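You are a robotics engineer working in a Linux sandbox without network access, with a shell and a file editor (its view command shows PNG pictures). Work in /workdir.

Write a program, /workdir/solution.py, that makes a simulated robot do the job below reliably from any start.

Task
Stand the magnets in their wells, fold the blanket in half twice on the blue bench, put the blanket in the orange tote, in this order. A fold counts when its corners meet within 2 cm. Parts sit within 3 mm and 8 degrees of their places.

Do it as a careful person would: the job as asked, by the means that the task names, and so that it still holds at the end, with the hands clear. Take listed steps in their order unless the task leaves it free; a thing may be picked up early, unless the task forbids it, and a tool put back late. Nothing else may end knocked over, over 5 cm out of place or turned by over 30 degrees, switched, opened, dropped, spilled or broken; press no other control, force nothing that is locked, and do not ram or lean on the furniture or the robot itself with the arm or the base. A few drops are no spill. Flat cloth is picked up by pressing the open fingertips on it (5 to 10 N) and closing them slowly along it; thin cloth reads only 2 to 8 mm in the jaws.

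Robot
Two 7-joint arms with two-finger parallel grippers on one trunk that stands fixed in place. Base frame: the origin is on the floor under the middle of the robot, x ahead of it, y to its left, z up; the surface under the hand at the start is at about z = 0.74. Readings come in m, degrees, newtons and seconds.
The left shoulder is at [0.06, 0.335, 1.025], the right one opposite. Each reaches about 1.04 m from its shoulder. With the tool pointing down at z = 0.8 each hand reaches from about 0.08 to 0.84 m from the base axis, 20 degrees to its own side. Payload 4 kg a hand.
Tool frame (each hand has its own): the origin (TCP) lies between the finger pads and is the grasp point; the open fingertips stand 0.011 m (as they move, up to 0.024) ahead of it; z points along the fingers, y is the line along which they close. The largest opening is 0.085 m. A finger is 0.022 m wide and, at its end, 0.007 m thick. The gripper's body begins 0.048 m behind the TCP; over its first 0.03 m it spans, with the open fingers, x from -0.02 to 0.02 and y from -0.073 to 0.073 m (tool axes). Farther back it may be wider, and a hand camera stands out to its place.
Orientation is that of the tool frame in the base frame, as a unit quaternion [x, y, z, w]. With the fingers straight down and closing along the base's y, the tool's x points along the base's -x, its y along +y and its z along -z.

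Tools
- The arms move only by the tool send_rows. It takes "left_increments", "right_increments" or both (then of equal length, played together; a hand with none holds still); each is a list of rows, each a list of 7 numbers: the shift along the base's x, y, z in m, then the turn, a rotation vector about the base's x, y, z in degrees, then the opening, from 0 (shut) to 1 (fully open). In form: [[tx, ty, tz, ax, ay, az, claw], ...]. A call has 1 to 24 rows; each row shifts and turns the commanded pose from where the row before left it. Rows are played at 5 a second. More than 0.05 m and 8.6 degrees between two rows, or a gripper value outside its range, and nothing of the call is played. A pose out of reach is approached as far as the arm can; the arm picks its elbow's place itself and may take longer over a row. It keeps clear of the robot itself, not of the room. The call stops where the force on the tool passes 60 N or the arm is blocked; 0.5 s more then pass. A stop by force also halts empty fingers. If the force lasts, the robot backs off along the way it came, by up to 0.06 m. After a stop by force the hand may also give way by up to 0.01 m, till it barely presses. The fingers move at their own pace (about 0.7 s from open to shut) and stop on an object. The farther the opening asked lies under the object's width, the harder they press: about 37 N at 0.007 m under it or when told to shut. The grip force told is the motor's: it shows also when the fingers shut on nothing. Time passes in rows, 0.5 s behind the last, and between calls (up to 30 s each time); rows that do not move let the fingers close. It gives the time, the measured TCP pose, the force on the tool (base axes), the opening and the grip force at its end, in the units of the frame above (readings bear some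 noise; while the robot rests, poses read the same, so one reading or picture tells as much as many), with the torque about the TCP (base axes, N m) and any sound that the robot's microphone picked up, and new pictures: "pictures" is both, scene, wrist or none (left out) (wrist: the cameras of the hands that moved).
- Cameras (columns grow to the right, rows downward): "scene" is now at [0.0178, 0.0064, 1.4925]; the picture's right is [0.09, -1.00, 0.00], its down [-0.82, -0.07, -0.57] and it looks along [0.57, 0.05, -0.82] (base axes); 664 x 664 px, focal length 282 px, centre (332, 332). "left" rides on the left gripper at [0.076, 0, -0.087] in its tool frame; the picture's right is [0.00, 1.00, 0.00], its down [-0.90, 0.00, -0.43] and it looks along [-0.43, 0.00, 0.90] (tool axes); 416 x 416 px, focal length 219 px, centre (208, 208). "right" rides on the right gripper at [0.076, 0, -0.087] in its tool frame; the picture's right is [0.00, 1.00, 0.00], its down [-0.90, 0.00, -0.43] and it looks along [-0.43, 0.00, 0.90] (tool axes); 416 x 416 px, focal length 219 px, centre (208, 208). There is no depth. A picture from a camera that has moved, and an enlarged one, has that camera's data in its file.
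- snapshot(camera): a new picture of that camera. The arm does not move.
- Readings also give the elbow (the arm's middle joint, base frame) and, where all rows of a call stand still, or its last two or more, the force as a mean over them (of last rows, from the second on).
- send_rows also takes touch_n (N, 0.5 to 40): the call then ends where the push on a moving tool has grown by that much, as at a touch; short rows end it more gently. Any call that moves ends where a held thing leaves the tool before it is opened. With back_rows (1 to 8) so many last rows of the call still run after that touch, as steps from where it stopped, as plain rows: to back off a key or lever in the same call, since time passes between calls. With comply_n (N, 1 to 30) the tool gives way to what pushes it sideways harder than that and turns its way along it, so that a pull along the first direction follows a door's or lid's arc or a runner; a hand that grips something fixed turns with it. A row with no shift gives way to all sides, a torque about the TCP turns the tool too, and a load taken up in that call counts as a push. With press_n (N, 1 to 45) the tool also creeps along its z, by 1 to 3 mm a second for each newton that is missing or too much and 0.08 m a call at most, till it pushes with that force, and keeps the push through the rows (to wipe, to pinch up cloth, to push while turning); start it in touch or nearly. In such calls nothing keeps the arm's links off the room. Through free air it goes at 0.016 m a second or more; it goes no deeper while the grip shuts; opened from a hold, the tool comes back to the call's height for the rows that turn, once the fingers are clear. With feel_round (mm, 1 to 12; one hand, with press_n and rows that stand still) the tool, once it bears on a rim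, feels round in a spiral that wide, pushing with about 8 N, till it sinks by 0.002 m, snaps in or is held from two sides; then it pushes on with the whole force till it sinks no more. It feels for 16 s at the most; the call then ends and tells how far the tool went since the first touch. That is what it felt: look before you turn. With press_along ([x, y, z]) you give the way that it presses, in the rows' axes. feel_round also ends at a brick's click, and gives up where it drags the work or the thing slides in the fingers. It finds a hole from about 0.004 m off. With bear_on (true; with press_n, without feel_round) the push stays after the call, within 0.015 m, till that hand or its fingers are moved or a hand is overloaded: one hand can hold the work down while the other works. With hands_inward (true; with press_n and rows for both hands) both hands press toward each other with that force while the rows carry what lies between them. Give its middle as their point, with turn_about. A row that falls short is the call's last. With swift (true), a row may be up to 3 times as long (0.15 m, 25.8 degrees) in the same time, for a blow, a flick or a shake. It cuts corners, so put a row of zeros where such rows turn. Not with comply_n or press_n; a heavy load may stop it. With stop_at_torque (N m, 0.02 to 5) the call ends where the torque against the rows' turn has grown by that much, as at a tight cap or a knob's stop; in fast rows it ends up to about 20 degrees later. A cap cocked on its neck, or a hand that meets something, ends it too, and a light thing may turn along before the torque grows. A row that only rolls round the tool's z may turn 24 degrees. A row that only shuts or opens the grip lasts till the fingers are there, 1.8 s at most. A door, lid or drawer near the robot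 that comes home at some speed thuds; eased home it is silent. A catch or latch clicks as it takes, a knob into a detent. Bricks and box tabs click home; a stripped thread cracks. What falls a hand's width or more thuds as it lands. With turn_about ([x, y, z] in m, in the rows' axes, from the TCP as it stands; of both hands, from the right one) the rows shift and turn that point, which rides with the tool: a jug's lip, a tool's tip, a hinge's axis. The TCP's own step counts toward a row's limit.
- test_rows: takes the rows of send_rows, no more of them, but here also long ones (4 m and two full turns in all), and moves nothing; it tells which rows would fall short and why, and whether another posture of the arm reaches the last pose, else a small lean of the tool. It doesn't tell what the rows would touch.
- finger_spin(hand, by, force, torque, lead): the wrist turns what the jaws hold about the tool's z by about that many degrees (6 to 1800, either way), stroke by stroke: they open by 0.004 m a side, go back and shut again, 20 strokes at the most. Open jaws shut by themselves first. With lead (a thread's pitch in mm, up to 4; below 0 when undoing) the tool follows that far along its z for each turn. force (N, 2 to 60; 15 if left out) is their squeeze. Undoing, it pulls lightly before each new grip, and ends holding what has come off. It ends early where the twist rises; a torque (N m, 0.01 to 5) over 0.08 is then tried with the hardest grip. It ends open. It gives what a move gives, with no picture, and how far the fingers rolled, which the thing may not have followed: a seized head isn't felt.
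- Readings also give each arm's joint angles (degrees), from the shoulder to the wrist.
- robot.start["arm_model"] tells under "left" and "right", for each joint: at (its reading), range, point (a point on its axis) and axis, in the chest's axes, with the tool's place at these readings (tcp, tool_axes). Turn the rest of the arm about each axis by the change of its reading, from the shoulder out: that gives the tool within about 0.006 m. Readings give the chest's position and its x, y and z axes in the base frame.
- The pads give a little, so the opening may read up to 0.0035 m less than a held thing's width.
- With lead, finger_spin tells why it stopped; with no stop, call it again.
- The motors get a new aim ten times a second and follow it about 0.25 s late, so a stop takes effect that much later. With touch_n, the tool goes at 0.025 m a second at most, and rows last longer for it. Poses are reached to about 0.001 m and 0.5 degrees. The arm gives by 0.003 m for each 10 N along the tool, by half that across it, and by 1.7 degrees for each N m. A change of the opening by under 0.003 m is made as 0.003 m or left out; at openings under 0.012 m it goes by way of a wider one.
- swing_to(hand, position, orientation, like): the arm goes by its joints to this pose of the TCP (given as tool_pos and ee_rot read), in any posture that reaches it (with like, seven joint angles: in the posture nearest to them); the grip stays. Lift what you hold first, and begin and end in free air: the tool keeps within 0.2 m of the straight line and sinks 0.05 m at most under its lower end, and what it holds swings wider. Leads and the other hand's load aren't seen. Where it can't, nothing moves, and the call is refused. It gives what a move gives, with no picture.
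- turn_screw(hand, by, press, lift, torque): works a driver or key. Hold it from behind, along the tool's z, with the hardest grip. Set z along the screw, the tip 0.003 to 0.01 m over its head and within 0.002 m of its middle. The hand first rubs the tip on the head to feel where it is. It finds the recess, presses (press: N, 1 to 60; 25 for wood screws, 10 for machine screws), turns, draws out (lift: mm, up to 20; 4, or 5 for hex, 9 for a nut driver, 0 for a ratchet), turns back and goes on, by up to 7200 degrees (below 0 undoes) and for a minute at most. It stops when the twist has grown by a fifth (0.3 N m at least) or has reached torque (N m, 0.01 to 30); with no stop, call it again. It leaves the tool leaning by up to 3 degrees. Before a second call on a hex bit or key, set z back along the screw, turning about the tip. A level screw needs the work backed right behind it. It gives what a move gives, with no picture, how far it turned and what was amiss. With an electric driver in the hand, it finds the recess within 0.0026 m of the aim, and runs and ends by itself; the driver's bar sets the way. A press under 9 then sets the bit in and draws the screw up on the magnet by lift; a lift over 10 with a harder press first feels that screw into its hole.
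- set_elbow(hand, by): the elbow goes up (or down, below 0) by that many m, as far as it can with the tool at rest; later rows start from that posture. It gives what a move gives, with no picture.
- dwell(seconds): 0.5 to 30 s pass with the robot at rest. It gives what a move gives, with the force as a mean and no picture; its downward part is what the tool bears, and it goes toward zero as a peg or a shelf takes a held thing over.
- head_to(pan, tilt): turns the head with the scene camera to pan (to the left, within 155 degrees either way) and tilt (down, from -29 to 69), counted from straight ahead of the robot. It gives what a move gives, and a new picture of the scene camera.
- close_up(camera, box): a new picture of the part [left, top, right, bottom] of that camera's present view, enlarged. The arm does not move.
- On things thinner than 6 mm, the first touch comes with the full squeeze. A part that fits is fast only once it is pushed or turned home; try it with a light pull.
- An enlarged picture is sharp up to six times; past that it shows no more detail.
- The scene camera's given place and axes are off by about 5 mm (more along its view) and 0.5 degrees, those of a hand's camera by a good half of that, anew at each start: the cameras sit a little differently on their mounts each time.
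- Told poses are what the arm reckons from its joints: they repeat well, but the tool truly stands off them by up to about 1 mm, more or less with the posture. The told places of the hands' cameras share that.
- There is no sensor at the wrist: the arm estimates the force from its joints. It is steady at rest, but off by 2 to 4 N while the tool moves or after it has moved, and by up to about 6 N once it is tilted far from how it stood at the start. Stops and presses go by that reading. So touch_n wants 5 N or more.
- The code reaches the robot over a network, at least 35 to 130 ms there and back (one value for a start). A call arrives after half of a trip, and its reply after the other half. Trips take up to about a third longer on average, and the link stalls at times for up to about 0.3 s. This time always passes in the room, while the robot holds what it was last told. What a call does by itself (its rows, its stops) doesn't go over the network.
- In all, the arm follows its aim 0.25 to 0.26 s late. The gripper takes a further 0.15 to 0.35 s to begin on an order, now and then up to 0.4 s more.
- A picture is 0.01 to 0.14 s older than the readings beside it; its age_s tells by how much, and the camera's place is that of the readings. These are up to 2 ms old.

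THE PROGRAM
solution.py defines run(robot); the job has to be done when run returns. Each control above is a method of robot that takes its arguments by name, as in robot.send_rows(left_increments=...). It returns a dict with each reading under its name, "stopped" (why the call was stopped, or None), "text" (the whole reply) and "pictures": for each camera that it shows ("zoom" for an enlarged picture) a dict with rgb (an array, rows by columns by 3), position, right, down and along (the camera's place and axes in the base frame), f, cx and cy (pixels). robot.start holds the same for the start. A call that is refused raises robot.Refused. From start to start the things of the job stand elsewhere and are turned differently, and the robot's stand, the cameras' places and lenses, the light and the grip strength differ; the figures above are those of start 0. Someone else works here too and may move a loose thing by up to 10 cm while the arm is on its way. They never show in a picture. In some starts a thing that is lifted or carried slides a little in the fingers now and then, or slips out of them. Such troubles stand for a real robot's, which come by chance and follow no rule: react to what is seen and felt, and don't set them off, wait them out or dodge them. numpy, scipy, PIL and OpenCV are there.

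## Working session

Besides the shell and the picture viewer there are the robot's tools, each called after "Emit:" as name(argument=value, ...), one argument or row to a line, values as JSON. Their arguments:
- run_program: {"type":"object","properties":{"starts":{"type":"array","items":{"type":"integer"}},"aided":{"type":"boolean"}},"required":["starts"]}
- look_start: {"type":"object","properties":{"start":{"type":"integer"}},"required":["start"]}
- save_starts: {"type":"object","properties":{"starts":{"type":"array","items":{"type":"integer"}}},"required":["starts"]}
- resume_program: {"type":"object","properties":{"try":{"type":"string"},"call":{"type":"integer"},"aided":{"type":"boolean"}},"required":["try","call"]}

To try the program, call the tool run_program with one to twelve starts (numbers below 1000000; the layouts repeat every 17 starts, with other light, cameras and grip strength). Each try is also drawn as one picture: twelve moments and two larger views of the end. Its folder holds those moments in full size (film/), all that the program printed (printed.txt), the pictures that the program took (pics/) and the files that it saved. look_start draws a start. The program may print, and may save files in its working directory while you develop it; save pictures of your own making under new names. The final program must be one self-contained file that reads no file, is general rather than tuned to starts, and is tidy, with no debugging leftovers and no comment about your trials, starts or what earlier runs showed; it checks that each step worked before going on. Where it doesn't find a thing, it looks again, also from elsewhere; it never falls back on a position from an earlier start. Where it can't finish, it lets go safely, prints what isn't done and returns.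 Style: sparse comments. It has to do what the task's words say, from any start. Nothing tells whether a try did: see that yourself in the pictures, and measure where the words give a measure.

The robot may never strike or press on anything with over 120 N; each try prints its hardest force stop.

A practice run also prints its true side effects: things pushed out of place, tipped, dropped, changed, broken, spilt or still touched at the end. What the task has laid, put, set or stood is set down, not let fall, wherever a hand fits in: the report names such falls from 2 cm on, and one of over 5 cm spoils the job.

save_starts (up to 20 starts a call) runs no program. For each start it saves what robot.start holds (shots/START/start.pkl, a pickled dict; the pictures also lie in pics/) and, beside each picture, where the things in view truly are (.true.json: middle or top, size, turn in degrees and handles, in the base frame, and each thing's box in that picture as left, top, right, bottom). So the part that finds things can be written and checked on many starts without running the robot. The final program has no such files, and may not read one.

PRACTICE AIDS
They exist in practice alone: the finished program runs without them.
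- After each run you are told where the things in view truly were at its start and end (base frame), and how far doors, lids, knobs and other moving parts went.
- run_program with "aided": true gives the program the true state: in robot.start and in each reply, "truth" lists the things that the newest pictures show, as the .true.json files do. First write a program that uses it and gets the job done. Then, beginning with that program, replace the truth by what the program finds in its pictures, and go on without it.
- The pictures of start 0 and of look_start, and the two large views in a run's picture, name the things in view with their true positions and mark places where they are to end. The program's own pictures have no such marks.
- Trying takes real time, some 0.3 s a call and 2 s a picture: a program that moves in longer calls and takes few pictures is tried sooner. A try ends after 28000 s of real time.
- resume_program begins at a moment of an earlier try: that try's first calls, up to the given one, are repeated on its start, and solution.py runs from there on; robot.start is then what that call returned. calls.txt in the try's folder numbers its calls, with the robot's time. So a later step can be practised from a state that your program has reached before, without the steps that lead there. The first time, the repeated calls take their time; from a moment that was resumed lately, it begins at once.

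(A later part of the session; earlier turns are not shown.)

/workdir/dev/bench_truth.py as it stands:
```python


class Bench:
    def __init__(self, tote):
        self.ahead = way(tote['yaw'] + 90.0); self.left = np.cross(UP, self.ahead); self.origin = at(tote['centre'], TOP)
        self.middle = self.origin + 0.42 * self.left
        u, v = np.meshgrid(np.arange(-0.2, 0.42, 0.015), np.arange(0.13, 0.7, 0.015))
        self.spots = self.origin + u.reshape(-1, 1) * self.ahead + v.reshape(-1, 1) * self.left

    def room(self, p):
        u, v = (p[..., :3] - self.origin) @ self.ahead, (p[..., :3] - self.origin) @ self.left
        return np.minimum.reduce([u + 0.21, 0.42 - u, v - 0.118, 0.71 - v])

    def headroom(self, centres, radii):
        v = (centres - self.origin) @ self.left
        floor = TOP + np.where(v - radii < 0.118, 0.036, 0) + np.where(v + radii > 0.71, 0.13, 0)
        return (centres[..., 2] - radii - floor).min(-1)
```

```bash
cd /workdir; ls; ls dev; cat build.sh; cat var.sh; cat dev/core.py
```

```text
__pycache__
build.sh
dev
pics
runs
shots
solution.py
start0
v
var.sh
base0.py
base1.py
bench_truth.py
chk_plan.py
cloth.py
cloth_old.py
core.py
dbg.py
e1.py
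e2.py
e3.py
e4.py
e5.py
e6.py
lg.sh
mont.py
sum.sh
t1.py
t2.py
t3.py
t4.py
#!/bin/sh
cat dev/core.py dev/bench_truth.py dev/cloth.py dev/dbg.py ${1:-dev/t1.py} > solution.py && python3 -m py_compile solution.py
#!/bin/sh
sed "s/KKK/$2/" $1 > /tmp/var.py && ./build.sh /tmp/var.py; date
"""Stand the magnets in their wells, fold the blanket twice, and lay it in the tote."""
import itertools
import math

import cv2
import numpy as np
from scipy import ndimage, optimize
from scipy.spatial.transform import Rotation

HANDS = ('left', 'right')
SIDE = {'left': 1, 'right': -1}
OTHER = {'left': 'right', 'right': 'left'}
UP = np.array([0.0, 0.0, 1.0])

SHOULDER = {h: np.array([0.06, 0.335 * SIDE[h], 1.025]) for h in HANDS}
UPPER_ARM, FOREARM, WRIST_TO_TIP = 0.421, 0.314, 0.333
TIP = 0.024
STROKE = 0.085
TOP = 0.74


class Setback(Exception):
    """A step did not work out."""


# ---------------------------------------------------------------- geometry
# A pose is [x, y, z, heading, tilt, bank]: the place of the shut fingertips, the way the hand's
# camera faces, and how far the fingers point from straight down to that way and to its right.

def norm(v):
    return np.linalg.norm(v, axis=-1)


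def unit(v):
    return v / norm(v)[..., None]


def way(degrees):
    a = np.radians(degrees)
    return np.stack([np.cos(a), np.sin(a), np.zeros_like(a)], -1)


def heading(v):
    return np.degrees(np.arctan2(v[..., 1], v[..., 0]))


def wrap(degrees):
    return (degrees + 180) % 360 - 180


def at(p, z):
    q = np.array(p, float)
    q[..., 2] = z
    return q


def pose(p, az, tilt, bank=0):
    p = np.asarray(p, float)
    return np.stack(np.broadcast_arrays(p[..., 0], p[..., 1], p[..., 2], az, tilt, bank), -1)


def moved(q, by):
    return q + np.concatenate([by, np.zeros_like(by)], -1)


def axes(q):
    t, b = np.radians(q[..., 4:5]), np.radians(q[..., 5:6])
    f, down = way(q[..., 3]), way(q[..., 3] - 90) * np.sin(b) - UP * np.cos(b)
    x, z = f * np.cos(t) - down * np.sin(t), f * np.sin(t) + down * np.cos(t)
    return x, np.cross(z, x), z


def rotation(q):
    return Rotation.from_matrix(np.stack(axes(q), -1))


def outward(hand, p):
    return heading(p[..., :3] - SHOULDER[hand])


def joints(hand, q):
    """Wrist and raised elbow for a pose."""
    wrist = q[..., :3] - WRIST_TO_TIP * axes(q)[2]
    span = norm(wrist - SHOULDER[hand])[..., None]
    along = (wrist - SHOULDER[hand]) / span
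    foot = np.clip((UPPER_ARM ** 2 - FOREARM ** 2 + span ** 2) / (2 * span), 0, UPPER_ARM)
    lift = unit(UP - along[..., 2:] * along)
    return wrist, SHOULDER[hand] + foot * along + np.sqrt(UPPER_ARM ** 2 - foot ** 2) * lift


def posture(hand, q):
    """Rough joint angles for a pose, with the elbow up."""
    wrist, elbow = joints(hand, q)
    az = outward(hand, wrist)
    upper, fore, tool = (math.degrees(math.atan2(v @ way(az), v[2])) % 360
                         for v in (elbow - SHOULDER[hand], wrist - elbow, axes(q)[2]))
    roll = SIDE[hand] * (az - heading(axes(q)[1]) - 90)
    return [float(wrap(a)) for a in (-SIDE[hand] * az, upper, 0, fore - upper, 0, max(wrap(tool - fore), 10), roll)]


def strain(hand, q):
    """0 where the arm is at ease, 1 near the end of a joint's range."""
    wrist, elbow = joints(hand, q)
    span = norm(wrist - SHOULDER[hand])
    bend = np.degrees(np.arccos(np.clip((unit(wrist - elbow) * axes(q)[2]).sum(-1), -1, 1)))
    turn = np.abs(wrap(q[..., 3] - outward(hand, wrist)))
    parts = [(span - 0.63) / 0.09, (span - 0.7) / 0.01, (0.36 - span) / 0.09, (bend - 85) / 27, (turn - 100) / 50]
    return sum(np.maximum(p, 0) ** 2 for p in parts)


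def straightness(hand, q):
    """Grows as the wrist nears its straight posture, where it may flip over."""
    wrist, elbow = joints(hand, q)
    out = way(outward(hand, wrist))
    fore, tool = (np.degrees(np.arctan2((v * out).sum(-1), -v[..., 2])) for v in (wrist - elbow, axes(q)[2]))
    return (np.maximum(20 - (fore - tool), 0) / 50) ** 2


def easiest(hand, p, az=None, tilt=25, tilts=(0, 40), swing=0, bank=0):
    """The least strained pose at each point p, near the wished heading and tilt, and its cost."""
    p = np.asarray(p, float)
    az = outward(hand, p) if az is None else np.broadcast_to(az, p.shape[:-1])
    grid = np.meshgrid(np.arange(-swing, swing + 1, 15), np.arange(tilts[0], tilts[1] + 1, 10 if bank else 5),
                       np.arange(-bank, bank + 1, 15))
    turns, leans, banks = (a.ravel() for a in grid)
    q = pose(p[..., None, :], az[..., None] + turns, leans, banks)
    cost = strain(hand, q) + straightness(hand, q) + (turns / 150) ** 2 + ((leans - tilt) / 80) ** 2 + (banks / 100) ** 2
    best = cost.argmin(-1)[..., None, None]
    return np.take_along_axis(q, best, -2)[..., 0, :], cost.min(-1)


HAND_BALLS = np.array([  # tool x, tool y, distance behind the tips, radius
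    [0, 0, 0.02, 0.022], [0, 0.04, 0.075, 0.03], [0, -0.04, 0.075, 0.03], [0, 0, 0.13, 0.045],
    [0.076, 0, 0.125, 0.03], [-0.076, 0, 0.125, 0.03], [0.06, 0, 0.175, 0.045],
    [0, 0, 0.2, 0.045], [0, 0, 0.27, 0.045], [0, 0, 0.333, 0.055]])
RADII = np.r_[HAND_BALLS[:, 3], np.full(7, 0.055)]


def balls(hand, q):
    x, y, z = (a[..., None, :] for a in axes(q))
    wrist, elbow = (a[..., None, :] for a in joints(hand, q))
    s = np.array([0.25, 0.5, 0.75, 1.0])[:, None]
    b = HAND_BALLS
    return np.concatenate([q[..., None, :3] + b[:, :1] * x + b[:, 1:2] * y - b[:, 2:3] * z,
                           wrist + s * (elbow - wrist), elbow + s[:3] * (SHOULDER[hand] - elbow)], -2)


def clearance(poses):
    """Free space between the two arms."""
    a, b = (balls(h, poses[h]) for h in HANDS)
    return (norm(a[..., :, None, :] - b[..., None, :, :]) - RADII[:, None] - RADII).min((-1, -2))


# ---------------------------------------------------------------- pictures

class View:
    def __init__(self, picture):
        self.rgb = np.asarray(picture['rgb'])
        self.place = np.asarray(picture['position'], float)
        self.axes = np.array([picture['right'], picture['down'], picture['along']], float)
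        self.f = picture['f']
        self.centre = np.array([picture['cx'], picture['cy']]) - 0.5
        soft = cv2.GaussianBlur(self.rgb.astype(np.float32), (0, 0), 0.8) + 2
        self.r, self.g, self.b = np.moveaxis(soft, -1, 0)

    def pixel(self, points):
        d = (points - self.place) @ self.axes.T
        return self.centre + self.f * d[..., :2] / np.maximum(d[..., 2:], 1e-3)

    def shows(self, points, border=6):
        px = self.pixel(points)
        return ((px > border) & (px < self.rgb.shape[0] - border)).all(-1)

    def ray(self, pixels):
        d = (np.asarray(pixels, float) - self.centre) / self.f
        return d @ self.axes[:2] + self.axes[2]

    def ground(self, pixels, z=TOP):
        ray = self.ray(pixels)
        return self.place + ray * (z - self.place[2]) / ray[..., 2:]

    def sample(self, image, points, outside=0.0):
        px = self.pixel(points)
        return ndimage.map_coordinates(image.astype(np.float32), [px[..., 1], px[..., 0]], order=1, cval=outside)

    def yellow(self):
        return (self.b < 0.8 * self.g) & (self.g > 0.68 * self.r) & (self.g < 0.99 * self.r) & (self.r > 35)

    def blue(self):
        return (self.b > 1.12 * self.r) & (self.g > 1.05 * self.r) & (self.g > 0.8 * self.b) & (self.g > 55)

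    def orange(self):
        return (self.g < 0.66 * self.r) & (self.b < 0.9 * self.g) & (self.r > 60)


# ---------------------------------------------------------------- motion

class Arms:
    def __init__(self, robot):
        self.robot = robot
        self.now = robot.start
        self.claw = {h: 1.0 for h in HANDS}

    def call(self, name, **arguments):
        try:
            reply = getattr(self.robot, name)(**arguments)
        except self.robot.Refused as refusal:
            raise Setback(f'{name} was refused: {refusal}') from refusal
        if 'left_tool_pos' in reply:
            self.now = reply
        return reply

    def look(self, camera):
        return View(self.call('snapshot', camera=camera)['pictures'][camera])

    def zoom(self, camera, view, point, half):
        """An enlarged picture of the part of a view that lies round a point."""
        size = view.rgb.shape[0]
        half = int(min(half, size // 2))
        x, y = np.clip(view.pixel(point), half, size - half).astype(int).tolist()
        reply = self.call('close_up', camera=camera, box=[x - half, y - half, x + half, y + half])
        return View(reply['pictures']['zoom'])

    def gap(self, hand):
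        return self.now[hand + '_finger_gap']

    def holds(self, hand):
        return self.claw[hand] == 0 and self.gap(hand) > 0.001

    def turned(self, hand):
        return Rotation.from_quat(self.now[hand + '_ee_rot'])

    def tip(self, hand):
        return np.array(self.now[hand + '_tool_pos']) + self.turned(hand).apply([0, 0, TIP])

    def pose(self, hand):
        x, y, z = self.turned(hand).as_matrix().T
        az = heading(y) + 90
        tilt = math.degrees(math.atan2(z @ way(az), x @ way(az)))
        return pose(self.tip(hand), wrap(az), tilt, math.degrees(math.asin(y[2])))

    def play(self, rows, pictures='none', **options):
        count = len(next(iter(rows.values())))
        for i in range(0, count, 24):
            part = {h + '_increments': np.asarray(r[i:i + 24], float).tolist() for h, r in rows.items()}
            reply = self.call('send_rows', pictures=pictures if i + 24 >= count else 'none', **part, **options)
            if reply['stopped']:
                break
        return reply

    def route(self, ways, step=0.045, ease=False):
        """Poses of both hands, row by row, along the given waypoints."""
        knots = {}
        for h, points in ways.items():
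            k = np.array([self.pose(h), *points])
            out = outward(h, k)
            k[:, 3] = out + wrap(k[:, 3] - out)
            knots[h] = k
        legs = [np.diff(k, axis=0) for k in knots.values()]
        length = np.max([np.maximum(norm(d[:, :3]) / step, norm(d[:, 3:]) / 7.5) for d in legs], 0)
        marks = np.r_[0, np.cumsum(length + 1e-6)]
        pace = np.ones(math.ceil(marks[-1]))
        if ease and len(pace) > 1:
            pace = np.r_[0.25, 0.6, pace[1:], 0.6, 0.25]
        times = np.r_[0, np.cumsum(pace)] / pace.sum() * marks[-1]
        return {h: np.stack([np.interp(times, marks, k[:, i]) for i in range(6)], 1) for h, k in knots.items()}

    def room(self, track):
        """Free space between the arms at each row of a route."""
        return clearance({h: track.get(h, self.pose(h)) for h in HANDS})

    def glide(self, ways, step=0.045, rest=0, ease=True, pictures='none', **options):
        """Moves the hands together through their waypoints, and checks that they got there."""
        track = self.route(ways, step, ease)
        room = self.room(track)
        if room[1:].min() < min(0.0, room[0] - 0.003):
            raise Setback('the arms would meet')
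        rows = {}
        for h, q in track.items():
            turn = Rotation.concatenate([self.turned(h), rotation(q[1:])])
            place = q[:, :3] - turn.apply([0, 0, TIP])
            steps = np.c_[np.diff(place, axis=0), (turn[1:] * turn[:-1].inv()).as_rotvec(degrees=True)]
            steps[:, 3:] /= np.maximum(norm(steps[:, 3:]) / 8.5, 1)[:, None]
            steps = np.r_[steps, np.zeros((rest, 6))]
            rows[h] = np.c_[steps, np.full(len(steps), self.claw[h])]
        reply = self.play(rows, pictures, **options)
        if not options and any(norm(self.tip(h) - q[-1, :3]) > 0.02 for h, q in track.items()):
            raise Setback('a hand did not get to its place')
        return reply

    def go(self, hand, *points, **options):
        return self.glide({hand: points}, **options)

    def view_from(self, hand, *points, rest=0):
        reply = self.go(hand, *points, rest=rest, pictures='wrist')
        return View(reply['pictures'][hand]) if hand in reply['pictures'] else self.look(hand)

    def swing(self, hand, q):
        """Goes by the joints, to a posture with the elbow up and the wrist mid-range."""
        turn = rotation(q)
        self.call('swing_to', hand=hand, position=(q[:3] - turn.apply([0, 0, TIP])).tolist(),
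                  orientation=turn.as_quat().tolist(), like=posture(hand, q))
        if norm(self.tip(hand) - q[:3]) > 0.02:
            raise Setback('a hand did not get to its place')

    def at_ease(self, hand):
        angles = self.now[hand + '_joint angles']
        sag = norm(self.now[hand + '_elbow'] - joints(hand, self.pose(hand))[1])
        return sag < 0.12 and angles[5] > 0 and max(abs(angles[2]), abs(angles[4])) < 80

    def grip(self, hands, opening):
        for h in hands:
            self.claw[h] = min(opening / STROKE, 1.0)
        self.play({h: [[0] * 6 + [self.claw[h]]] for h in hands})
```

```bash
cd /workdir; wc dev/*.py; sed -n 1,420p dev/cloth.py
```

```text
   47   306  2275 dev/base0.py
  105   659  5241 dev/base1.py
   17   115   841 dev/bench_truth.py
   26    96  1731 dev/chk_plan.py
  570  3760 29574 dev/cloth.py
  423  2477 20583 dev/cloth_old.py
  314  1635 12602 dev/core.py
   33   213  2020 dev/dbg.py
   30   164  1710 dev/e1.py
   26   167  1061 dev/e2.py
   56   379  2368 dev/e3.py
   39   192  2067 dev/e4.py
   36   265  1855 dev/e5.py
   44   197  1820 dev/e6.py
   13    32   618 dev/mont.py
   16    39   515 dev/t1.py
   18    42   536 dev/t2.py
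   17    64   633 dev/t3.py
   46   356  2532 dev/t4.py
 1876 11158 90582 total


# ---------------------------------------------------------------- the blanket

SHORT, LONG = 0.35, 0.47
DIAGONAL = math.hypot(SHORT, LONG)
HANG_Z, CATCH_Z, CATCH_TILT = 1.52, 0.985, 95
JAWS, INSET = 0.058, 0.024
GATHER, HEM, BITE, LAID = 0.03, 0.016, 0.04, 0.26


class Frame:
    """A place and a way on the bench top; several at once if they are arrays."""

    def __init__(self, origin, az):
        self.origin, self.az = origin, np.asarray(az, float)
        self.ahead, self.left = way(az), way(az + 90)

    def __call__(self, ahead, left=0.0, up=0.0):
        return self.origin + ahead * self.ahead + left * self.left + up * UP

    def shifted(self, ahead, up=0.0):
        return Frame(self(ahead, 0, up), self.az)

    def __getitem__(self, index):
        return Frame(self.origin[index], self.az[index])


def trail(far, hang):
    """Stations (ahead, up) that draw hanging cloth out flat, hem first, with the hem ending at far."""
    return [(far + 0.07, hang + 0.025), (far - 0.07, hang - 0.055), (far - hang + 0.035, 0.04), (far - hang, 0.012)]


def line(left, right):
    return Frame((left + right) / 2, heading(left - right) - 90)


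def crease(corners, trust):
    """The line that best mirrors each side's two corners onto each other, and the width across."""
    left, right = (corners[h].mean(0) for h in HANDS)
    f = line(left, right)

    def misfit(x):
        g = Frame(f(x[0]), f.az + x[1])
        return [trust[h] * e for h, (a, b) in corners.items() for e in ((a + b - 2 * g.origin) @ g.ahead, (a - b) @ g.left)]

    shift, turn = optimize.least_squares(misfit, [0, 0], x_scale=[0.001, 0.2], gtol=1e-14).x
    return Frame(f(shift), f.az + turn), norm(left - right)


class Outline:
    """The blanket as one picture shows it, laid onto the bench top."""
    CELL = 0.0015

    def __init__(self, view, bench, centre, radius=0.45, z=TOP + 0.002):
        ticks = np.arange(-radius, radius, self.CELL)
        cells = at(centre, z) + np.stack([*np.meshgrid(ticks, ticks), np.zeros((len(ticks),) * 2)], -1)
        warm = (view.r - view.b) / (view.r + view.b)
        mask = (view.sample(warm, cells, -1) > 0.06) & (view.sample(view.g / view.r, cells) > 0.68)
        mask &= (view.sample(view.r, cells) > 35) & (bench.room(cells) > -0.03)
        mask = cv2.morphologyEx(mask.astype(np.uint8), cv2.MORPH_OPEN, np.ones((3, 3), np.uint8))
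        rings = cv2.findContours(mask, cv2.RETR_EXTERNAL, cv2.CHAIN_APPROX_NONE)[0]
        ring = max(rings, key=cv2.contourArea, default=None)
        if ring is None or cv2.contourArea(ring) * self.CELL ** 2 < 0.001:
            raise Setback('the blanket is not in view')
        self.mask = cv2.drawContours(np.zeros_like(mask), [ring], -1, 1, -1) > 0
        self.inside = cells[self.mask]
        self.rim = cells[ring[:, 0, 1], ring[:, 0, 0]]
        self.view = view
        self.area = self.mask.sum() * self.CELL ** 2
        self.centre = self.inside.mean(0)

    def lobe(self, point, radius=0.04):
        """The share of a disc round a rim point that is cloth, and the way into the cloth."""
        near = self.inside[norm(self.inside - point) < radius]
        return len(near) * self.CELL ** 2 / (math.pi * radius ** 2), unit(near.mean(0) - point)

    def corner(self, toward):
        """The corner that stands out most that way, the way into it, and whether it lies flat and square."""
        index = (self.rim @ toward).argmax()
        tip = self.rim[index]
        ring = np.roll(self.rim, -index, 0)
        lines = []
        for side in (ring[4:36], ring[-4:-36:-1]):
            mean = side.mean(0)
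            along = np.linalg.svd(side - mean)[2][0]
            lines.append((mean, along * np.sign(along @ (mean - tip))))
        (p, a), (q, b) = lines
        if abs(a @ b) < 0.35 and self.view.shows(tip):
            meet = p + a * np.linalg.lstsq(np.c_[a, -b], q - p, rcond=None)[0][0]
            if norm(meet - tip) < 0.008:
                return meet, unit(a + b), True
        return tip, self.lobe(tip)[1], False


class Blanket:
    def __init__(self, arms, bench):
        self.arms, self.bench = arms, bench
        self.plan_hanging()
        self.plan_flaps()
        self.plan_stage()

    # Where to work

    def frames(self, footprint, az=None, swing=45):
        """Frames in which the points (ahead, left, margin) lie on free bench."""
        spots = self.bench.spots
        turns = (heading(self.bench.ahead) if az is None else az) + np.arange(-swing, swing + 1, 7.5)
        every = Frame(np.repeat(spots, len(turns), 0), np.tile(turns, len(spots)))
        lack = np.max([margin - self.bench.room(every(a, s)) for a, s, margin in footprint], 0)
        fitting = np.flatnonzero(lack <= max(np.sort(lack)[10], 0))
        near = norm(every.origin[fitting, :2]) < norm(every.origin[fitting, :2]).min() + 0.2
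        fitting = np.random.default_rng(0).permutation(fitting[near])
        return every[fitting[:500]]

    def plan_hanging(self):
        """A place over the free bench where either hand can hold the blanket up for the other."""
        spots = self.bench.spots[self.bench.room(self.bench.spots) > 0.13][::3]
        total = 2 * np.maximum(0.2 - self.bench.room(spots), 0)
        holds, takes = {}, {}
        turns = heading(self.bench.ahead) + np.arange(-67.5, 68, 7.5)
        for h in HANDS:
            holds[h], cost = easiest(h, at(spots, HANG_Z), tilt=70, tilts=(50, 120), swing=60)
            q = pose(at(spots, CATCH_Z)[:, None], turns, CATCH_TILT)
            _, y, z = axes(q)
            effort = np.max([strain(h, moved(q, d)) for d in (0.05 * z, -0.17 * z + 0.06 * y, -0.17 * z - 0.06 * y)], 0)
            effort += (wrap(turns - outward(h, spots)[:, None] + SIDE[h] * 20) / 150) ** 2
            takes[h] = turns[effort.argmin(1)]
            total += cost + effort.min(1)
        best = total.argmin()
        self.axis = spots[best]
        self.hold_pose = {h: holds[h][best] for h in HANDS}
        self.take_heading = {h: takes[h][best] for h in HANDS}

    def plan_flaps(self):
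        """Where to lay the blanket when it hangs from its diagonal, and which hand then keeps its corner."""
        f = self.frames([(a, s * w, m) for s in (1, -1) for a, w, m in ((0, 0.27, 0.02), (0.24, 0.12, 0.06))])
        cost = sum(easiest(h, f(a, SIDE[h] * 0.27, up), tilts=tilts)[1] for h in HANDS
                   for a, up, tilts in ((0.3, 0.25, (20, 70)), (0, 0.06, (0, 40))))
        picking = np.array([easiest(OTHER[h], f(0.22, SIDE[h] * 0.08))[1] for h in HANDS])
        best = (cost + 2 * picking.min(0)).argmin()
        self.flaps, self.keeper = f[best], HANDS[picking[:, best].argmin()]

    def plan_stage(self):
        """Where to lay the blanket's free end flat for the first time."""
        f = self.frames([(a, s * (SHORT / 2 + 0.04), 0.02) for s in (1, -1) for a in (0, LAID)])
        cost = sum(easiest(h, f(a, SIDE[h] * 0.135, up), f.az, tilts=tilts, swing=swing)[1] for h in HANDS
                   for a, up, tilts, swing in ((LAID + 0.07, 0.48, (20, 90), 30), (0, 0.2, (0, 50), 30), (LAID, 0, (10, 40), 0)))
        self.stage = f[cost.argmin()]
        print('stage', cost.min())

    def hazard(self, poses):
        """A cost for hands that come near each other or the things on the bench."""
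        low = sum(np.maximum(0.01 - self.bench.headroom(balls(h, poses[h])[..., 1:9, :], RADII[1:9]), 0) for h in HANDS)
        return (np.maximum(0.06 - clearance(poses), 0) / 0.04) ** 2 + (low / 0.01) ** 2

    def astride(self, f, width):
        """The best poses for pinching the two ends of a crease, and their cost."""
        turns, leans = np.repeat([-90, 90], 7), np.tile(np.arange(-20, 41, 10), 2)
        q = {h: pose(f(0, SIDE[h] * (width / 2 - INSET))[..., None, :], f.az[..., None] + turns, leans) for h in HANDS}
        pairs = {'left': q['left'][..., :, None, :], 'right': q['right'][..., None, :, :]}
        cost = sum(strain(h, p) + ((p[..., 4] - 10) / 80) ** 2 for h, p in pairs.items()) + self.hazard(pairs)
        cost = cost.reshape(f.az.shape + (-1,))
        best = dict(zip(HANDS, np.divmod(cost.argmin(-1), len(turns))))
        return {h: np.take_along_axis(q[h], best[h][..., None, None], -2)[..., 0, :] for h in HANDS}, cost.min(-1)

    def track(self, start, grips, f, sign, length):
        """The poses that lift the held line and lay the hanging length down in the frames f, and their cost."""
        width = norm(grips['left'][:3] - grips['right'][:3])
        by_hem = length > LONG / 2
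        hang = length - (HEM if by_hem else GATHER)
        stations = [f.shifted(sign * a, up) for a, up in trail(length / 2, hang)]
        lift = [Frame(at(start.origin + s * (stations[0].origin - start.origin), TOP + r * (hang + 0.045)),
                      start.az + s * (f.az - start.az)) for s, r in ((0.15, 0.5), (0.5, 1), (0.9, 1))]
        track, total = [], 0
        for g in lift + stations:
            up = g.origin[..., 2].max() - TOP
            leeway = 15 * min(int(up / 0.03), 4)
            freedom = {'swing': min(leeway, 45)} if by_hem else {'bank': leeway}
            poses = {}
            for h, q in grips.items():
                poses[h], cost = easiest(h, g(0, SIDE[h] * width / 2), q[3] + g.az - start.az, q[4] + 60 * up * by_hem,
                                         (-20, 40 + 100 * up), **freedom)
                total = total + cost
            total = total + self.hazard(poses)
            track.append(poses)
        return track, total

    def plan_laying(self, start, grips, length, width, outlook):
        """Where to lay the hanging piece down, and which way its hem trails."""
        f = self.frames([(a * length / 2, s * width / 2, 0.025) for s in (1, -1) for a in (1, -1)], start.az, 60)
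        common = outlook(f) + norm(f.origin - start.origin) + abs(f.az - start.az) / 300
        signs = (1,) if length > LONG / 2 else (1, -1)
        cost = []
        for sign in signs:
            room = np.min([self.bench.room(f(sign * (length / 2 + 0.05), s * width / 2)) for s in (1, -1)], 0)
            cost.append(common + self.track(start, grips, f, sign, length)[1] + 200 * np.maximum(0.01 - room, 0))
        side, best = np.unravel_index(np.argmin(cost), np.shape(cost))
        print('laying', np.min(cost), f[best].origin, f[best].az, signs[side])
        return f[best], signs[side]

    def across(self, f):
        """The cost of pinching the second crease, with the left hand at one end or the other."""
        return np.array([self.astride(Frame(f.origin, f.az + turn), LONG / 2)[1] for turn in (90, -90)])

    # Single moves

    def rest_pose(self, hand):
        p = SHOULDER[hand] + 0.5 * way(outward(hand, self.bench.middle) + SIDE[hand] * 40)
        return pose(at(p, 1.06), outward(hand, p), 25)

    def check_hold(self, *hands):
        if not all(self.arms.holds(h) for h in hands or HANDS):
            raise Setback('the blanket slipped out')

    def eye(self, hand, centre, height, az=None):
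        """A pose from which the hand's camera looks down on a point."""
        az = outward(hand, centre) if az is None else az
        return easiest(hand, at(centre, TOP + height) - 0.03 * way(az), az, tilts=(0, 70))[0]

    def survey(self, hand, centre, height=0.33, radius=0.45):
        """The outline from above."""
        self.arms.claw[hand] = 1.0
        here = self.arms.pose(hand)
        view = self.arms.view_from(hand, moved(here, max(0.88 - here[2], 0) * UP), self.eye(hand, centre, height))
        return Outline(view, self.bench, centre, radius)

    def pinch(self, poses, opening=JAWS, outer=None):
        """Presses the open fingertips on the cloth and shuts them along it, to end in the given poses.

        Where a way out of the cloth is given, only the finger on that side travels."""
        arms = self.arms
        travel = {h: opening / 2 * outer[h] if outer else np.zeros(3) for h in poses}
        for h in poses:
            arms.claw[h] = opening / STROKE
        low = 0.01 - 0.012 * (opening / STROKE) ** 2
        arms.glide({h: [moved(q, travel[h] + up * UP) for up in (0.05, low)] for h, q in poses.items()})
        share = np.r_[1, 1, 1, 1, np.linspace(0.9, 0, 10), 0]
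        creep = np.r_[0, 0, 0, 0, 0, np.full(10, -0.1)]
        arms.play({h: np.c_[creep[:, None] * travel[h], np.zeros((len(share), 3)), share * opening / STROKE]
                   for h in poses}, press_n=8, press_along=[0, 0, -1])
        for h in poses:
            arms.claw[h] = 0
        arms.play({h: [[0, 0, 0.012, 0, 0, 0, 0]] * 2 + [[0] * 7] for h in poses})
        return all(arms.holds(h) for h in poses)

    def carry(self, frame, width, stations, facing=None, **options):
        """Moves both hands side by side through stations (ahead, up, tilt) of a frame."""
        ways = {h: [easiest(h, frame(a, SIDE[h] * width / 2, up), facing, tilt, (0, 40 + min(150 * up, 60)),
                            0 if facing is None else 30)[0] for a, up, tilt in stations] for h in HANDS}
        reply = self.arms.glide(ways, **options)
        self.check_hold()
        return reply

    def span(self):
        return norm(self.arms.tip('left') - self.arms.tip('right'))

    def stretch(self, most):
        """Draws the hands apart until the cloth is taut; gives the span."""
        arms = self.arms
        line = arms.tip('left') - arms.tip('right')
        more = max(most - norm(line), 0.004) / 2 * unit(line)
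        arms.glide({h: [moved(arms.pose(h), SIDE[h] * more)] for h in HANDS}, step=0.01, ease=False, touch_n=7)
        self.check_hold()
        return self.span()

    # From the heap to a short edge

    def take_any(self):
        """Pinches the heap at its most pointed end."""
        centre = self.bench.middle
        hand = min(HANDS, key=lambda h: easiest(h, centre)[1])
        for attempt in range(4):
            outline = self.survey(hand, centre)
            centre = outline.centre
            rim = outline.rim[::8]
            lobes = [outline.lobe(p) for p in rim]
            inward = np.array([d for _, d in lobes])
            q, cost = easiest(hand, at(rim + (0.03 + 0.012 * attempt) * inward, TOP), swing=30)
            cost = cost + 3 * np.array([s for s, _ in lobes]) - 2 * norm(rim - centre) + (self.bench.room(q) < 0.04)
            if self.pinch({hand: q[cost.argmin()]}, JAWS + 0.008 * attempt):
                return hand
        raise Setback('could not pick up the blanket')

    def hoist(self, hand):
        arms = self.arms
        q = arms.pose(hand)
        arms.go(hand, moved(q, max(0.95 - q[2], 0) * UP), self.hold_pose[hand])
        self.check_hold(hand)

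    def hanging_mask(self, view):
        labels, _ = ndimage.label(view.yellow())
        x = view.pixel(at(self.axis, view.place[2] + 0.1))[0]
        strip = labels[:6, max(int(x) - 110, 0):int(x) + 110]
        counts = np.bincount(strip.ravel(), minlength=2)[1:]
        return ndimage.binary_dilation(np.isin(labels, 1 + np.flatnonzero(counts > 12)))

    def level_with_eye(self, taker):
        """Lowers the blanket until its end is level with the free hand's camera."""
        arms, holder = self.arms, OTHER[taker]
        for _ in range(5):
            view = arms.look(taker)
            rows, columns = np.nonzero(self.hanging_mask(view))
            rise = 0.14
            if len(rows) > 50:
                rays = view.ray(np.c_[columns, rows])
                rise = (rays[:, 2] / norm(rays[:, :2])).min() * norm((self.axis - view.place)[:2])
            if abs(rise) < 0.012:
                return view
            arms.go(holder, moved(arms.pose(holder), -rise * UP), rest=2)
            self.check_hold(holder)
        raise Setback('the hanging blanket is not in view')

    def lowest_end(self, taker):
        """The lowest end of the hanging blanket, carved out of two views from the side."""
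        arms = self.arms
        front = pose(at(self.axis, CATCH_Z), self.take_heading[taker], CATCH_TILT)
        _, y, z = axes(front)
        first, second = (moved(front, -0.17 * z + SIDE[taker] * s * y) for s in (-0.06, 0.06))
        if norm(arms.tip(taker) - first[:3]) < 0.2:
            arms.go(taker, first)
        else:
            arms.swing(taker, first)
        views = [self.level_with_eye(taker), arms.view_from(taker, second)]
        ticks = np.arange(-0.13, 0.131, 0.004)
        levels = views[0].place[2] + np.arange(-0.03, 0.06, 0.003)
        cells = at(self.axis, 0) + np.stack(np.meshgrid(ticks, ticks, levels), -1).reshape(-1, 3)
        for view in views:
            cells = cells[view.sample(self.hanging_mask(view), cells) > 0.5]
        if len(cells) < 30:
            raise Setback('the hanging blanket is not in view')
        low = np.sort(cells[:, 2])[2]
        end = cells[cells[:, 2] < low + 0.005].mean(0)
        for rise in (0.01, 0.02):
            layer = cells[(abs(cells[:, 2] - low - rise) < 0.004) & (norm((cells - end)[:, :2]) < 0.03)]
            end = layer.mean(0) if len(layer) else end
        return at(end, low)

    def catch_lowest(self, taker):
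        """Takes the lowest end with the free hand; gives the length that hung."""
        arms = self.arms
        for attempt in range(3):
            end = self.lowest_end(taker)
            print('end', end)
            q = pose(end + (0.022 + 0.008 * attempt) * UP, self.take_heading[taker], CATCH_TILT)
            z = axes(q)[2]
            arms.go(taker, moved(q, -0.08 * z), moved(q, (0.025 + 0.012 * attempt) * z), step=0.03)
            arms.grip([taker], 0)
            if arms.holds(taker):
                return arms.tip(OTHER[taker])[2] - end[2]
            arms.grip([taker], STROKE)
            arms.go(taker, moved(q, -0.12 * z))
        raise Setback('could not catch the hanging end')

    def level(self, taker, width):
        """Brings the two held ends to the same height, side by side."""
        arms, holder = self.arms, OTHER[taker]
        f = Frame(self.axis, heading(self.bench.ahead) + np.arange(-45.0, 46, 15))
        cost = sum(easiest(h, f(0, SIDE[h] * width / 2, 0.5), None, 55, (0, 90))[1] for h in HANDS)
        f = Frame(self.axis, f.az[(cost + ((f.az - self.flaps.az) / 100) ** 2).argmin()])
        near = {h: easiest(h, f(0, SIDE[h] * min(width / 2, 0.14), 0.5), None, 55, (0, 90))[0] for h in HANDS}
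        arms.go(holder, near[holder])
        arms.swing(taker, near[taker])
        if not arms.at_ease(holder):
            arms.swing(holder, near[holder])
        self.carry(f, width, [(0, 0.5, 55)])

    def leave_to(self, holder):
        """The other hand lets go and gets out of the way."""
        arms, hand = self.arms, OTHER[holder]
        arms.grip([hand], STROKE)
        q = arms.pose(hand)
        arms.go(hand, moved(q, -0.05 * axes(q)[2]), moved(q, -0.05 * axes(q)[2] + 0.08 * way(q[3] + SIDE[hand] * 90)))

    def hold_diagonal(self, holder):
        """Hand over hand, by the lowest end, until two opposite corners are held."""
        for _ in range(5):
            taker = OTHER[holder]
            self.hoist(holder)
            length = self.catch_lowest(taker)
            print('length', length)
            self.level(taker, length - 0.02 if length > DIAGONAL - 0.15 else min(length - 0.06, 0.34))
            if length > DIAGONAL - 0.15 and self.stretch(DIAGONAL + 0.02) > DIAGONAL - 0.075:
                print('span', self.span())
                return
            self.leave_to(taker)
            holder = taker
        raise Setback('found no two opposite corners')

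    def take_flap(self):
        """Lays the two free corners on the bench and changes one hand over to the one next to the other hand."""
        arms, f, keeper = self.arms, self.flaps, self.keeper
        picker = OTHER[keeper]
        self.carry(f, self.span() - 0.01, [(0.3, 0.27, 45), (0.27, 0.21, 40), (0.15, 0.15, 30), (0, 0.05, 25)],
                   step=0.035)
        arms.grip([picker], STROKE)
        q = arms.pose(picker)
        arms.go(picker, moved(q, 0.12 * UP))
        if not arms.at_ease(picker):
            arms.swing(picker, self.rest_pose(picker))
        for _ in range(3):
            outline = self.survey(picker, f(0.16, SIDE[keeper] * 0.02), 0.25, 0.25)
            tip, inward, square = outline.corner(way(f.az + SIDE[keeper] * 25))
            print('flap', tip, inward, square, norm((tip - arms.tip(keeper))[:2]))
            if not square or norm((tip - arms.tip(keeper))[:2]) > SHORT + 0.01:
                break
            q = easiest(picker, at(tip + 0.024 * inward, TOP), heading(-inward), 15, swing=15)[0]
            if self.pinch({picker: q}):
                return True
        return False

    def hold_short_edge(self, holder):
        arms = self.arms
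        for _ in range(4):
            self.hold_diagonal(holder)
            holder = self.keeper
            if self.take_flap():
                arms.glide({h: [moved(arms.pose(h), 0.12 * UP)] for h in HANDS})
                self.carry(self.stage, SHORT - 0.12, [(LAID, 0.53, 55)])
                span = self.stretch(SHORT + 0.02)
```

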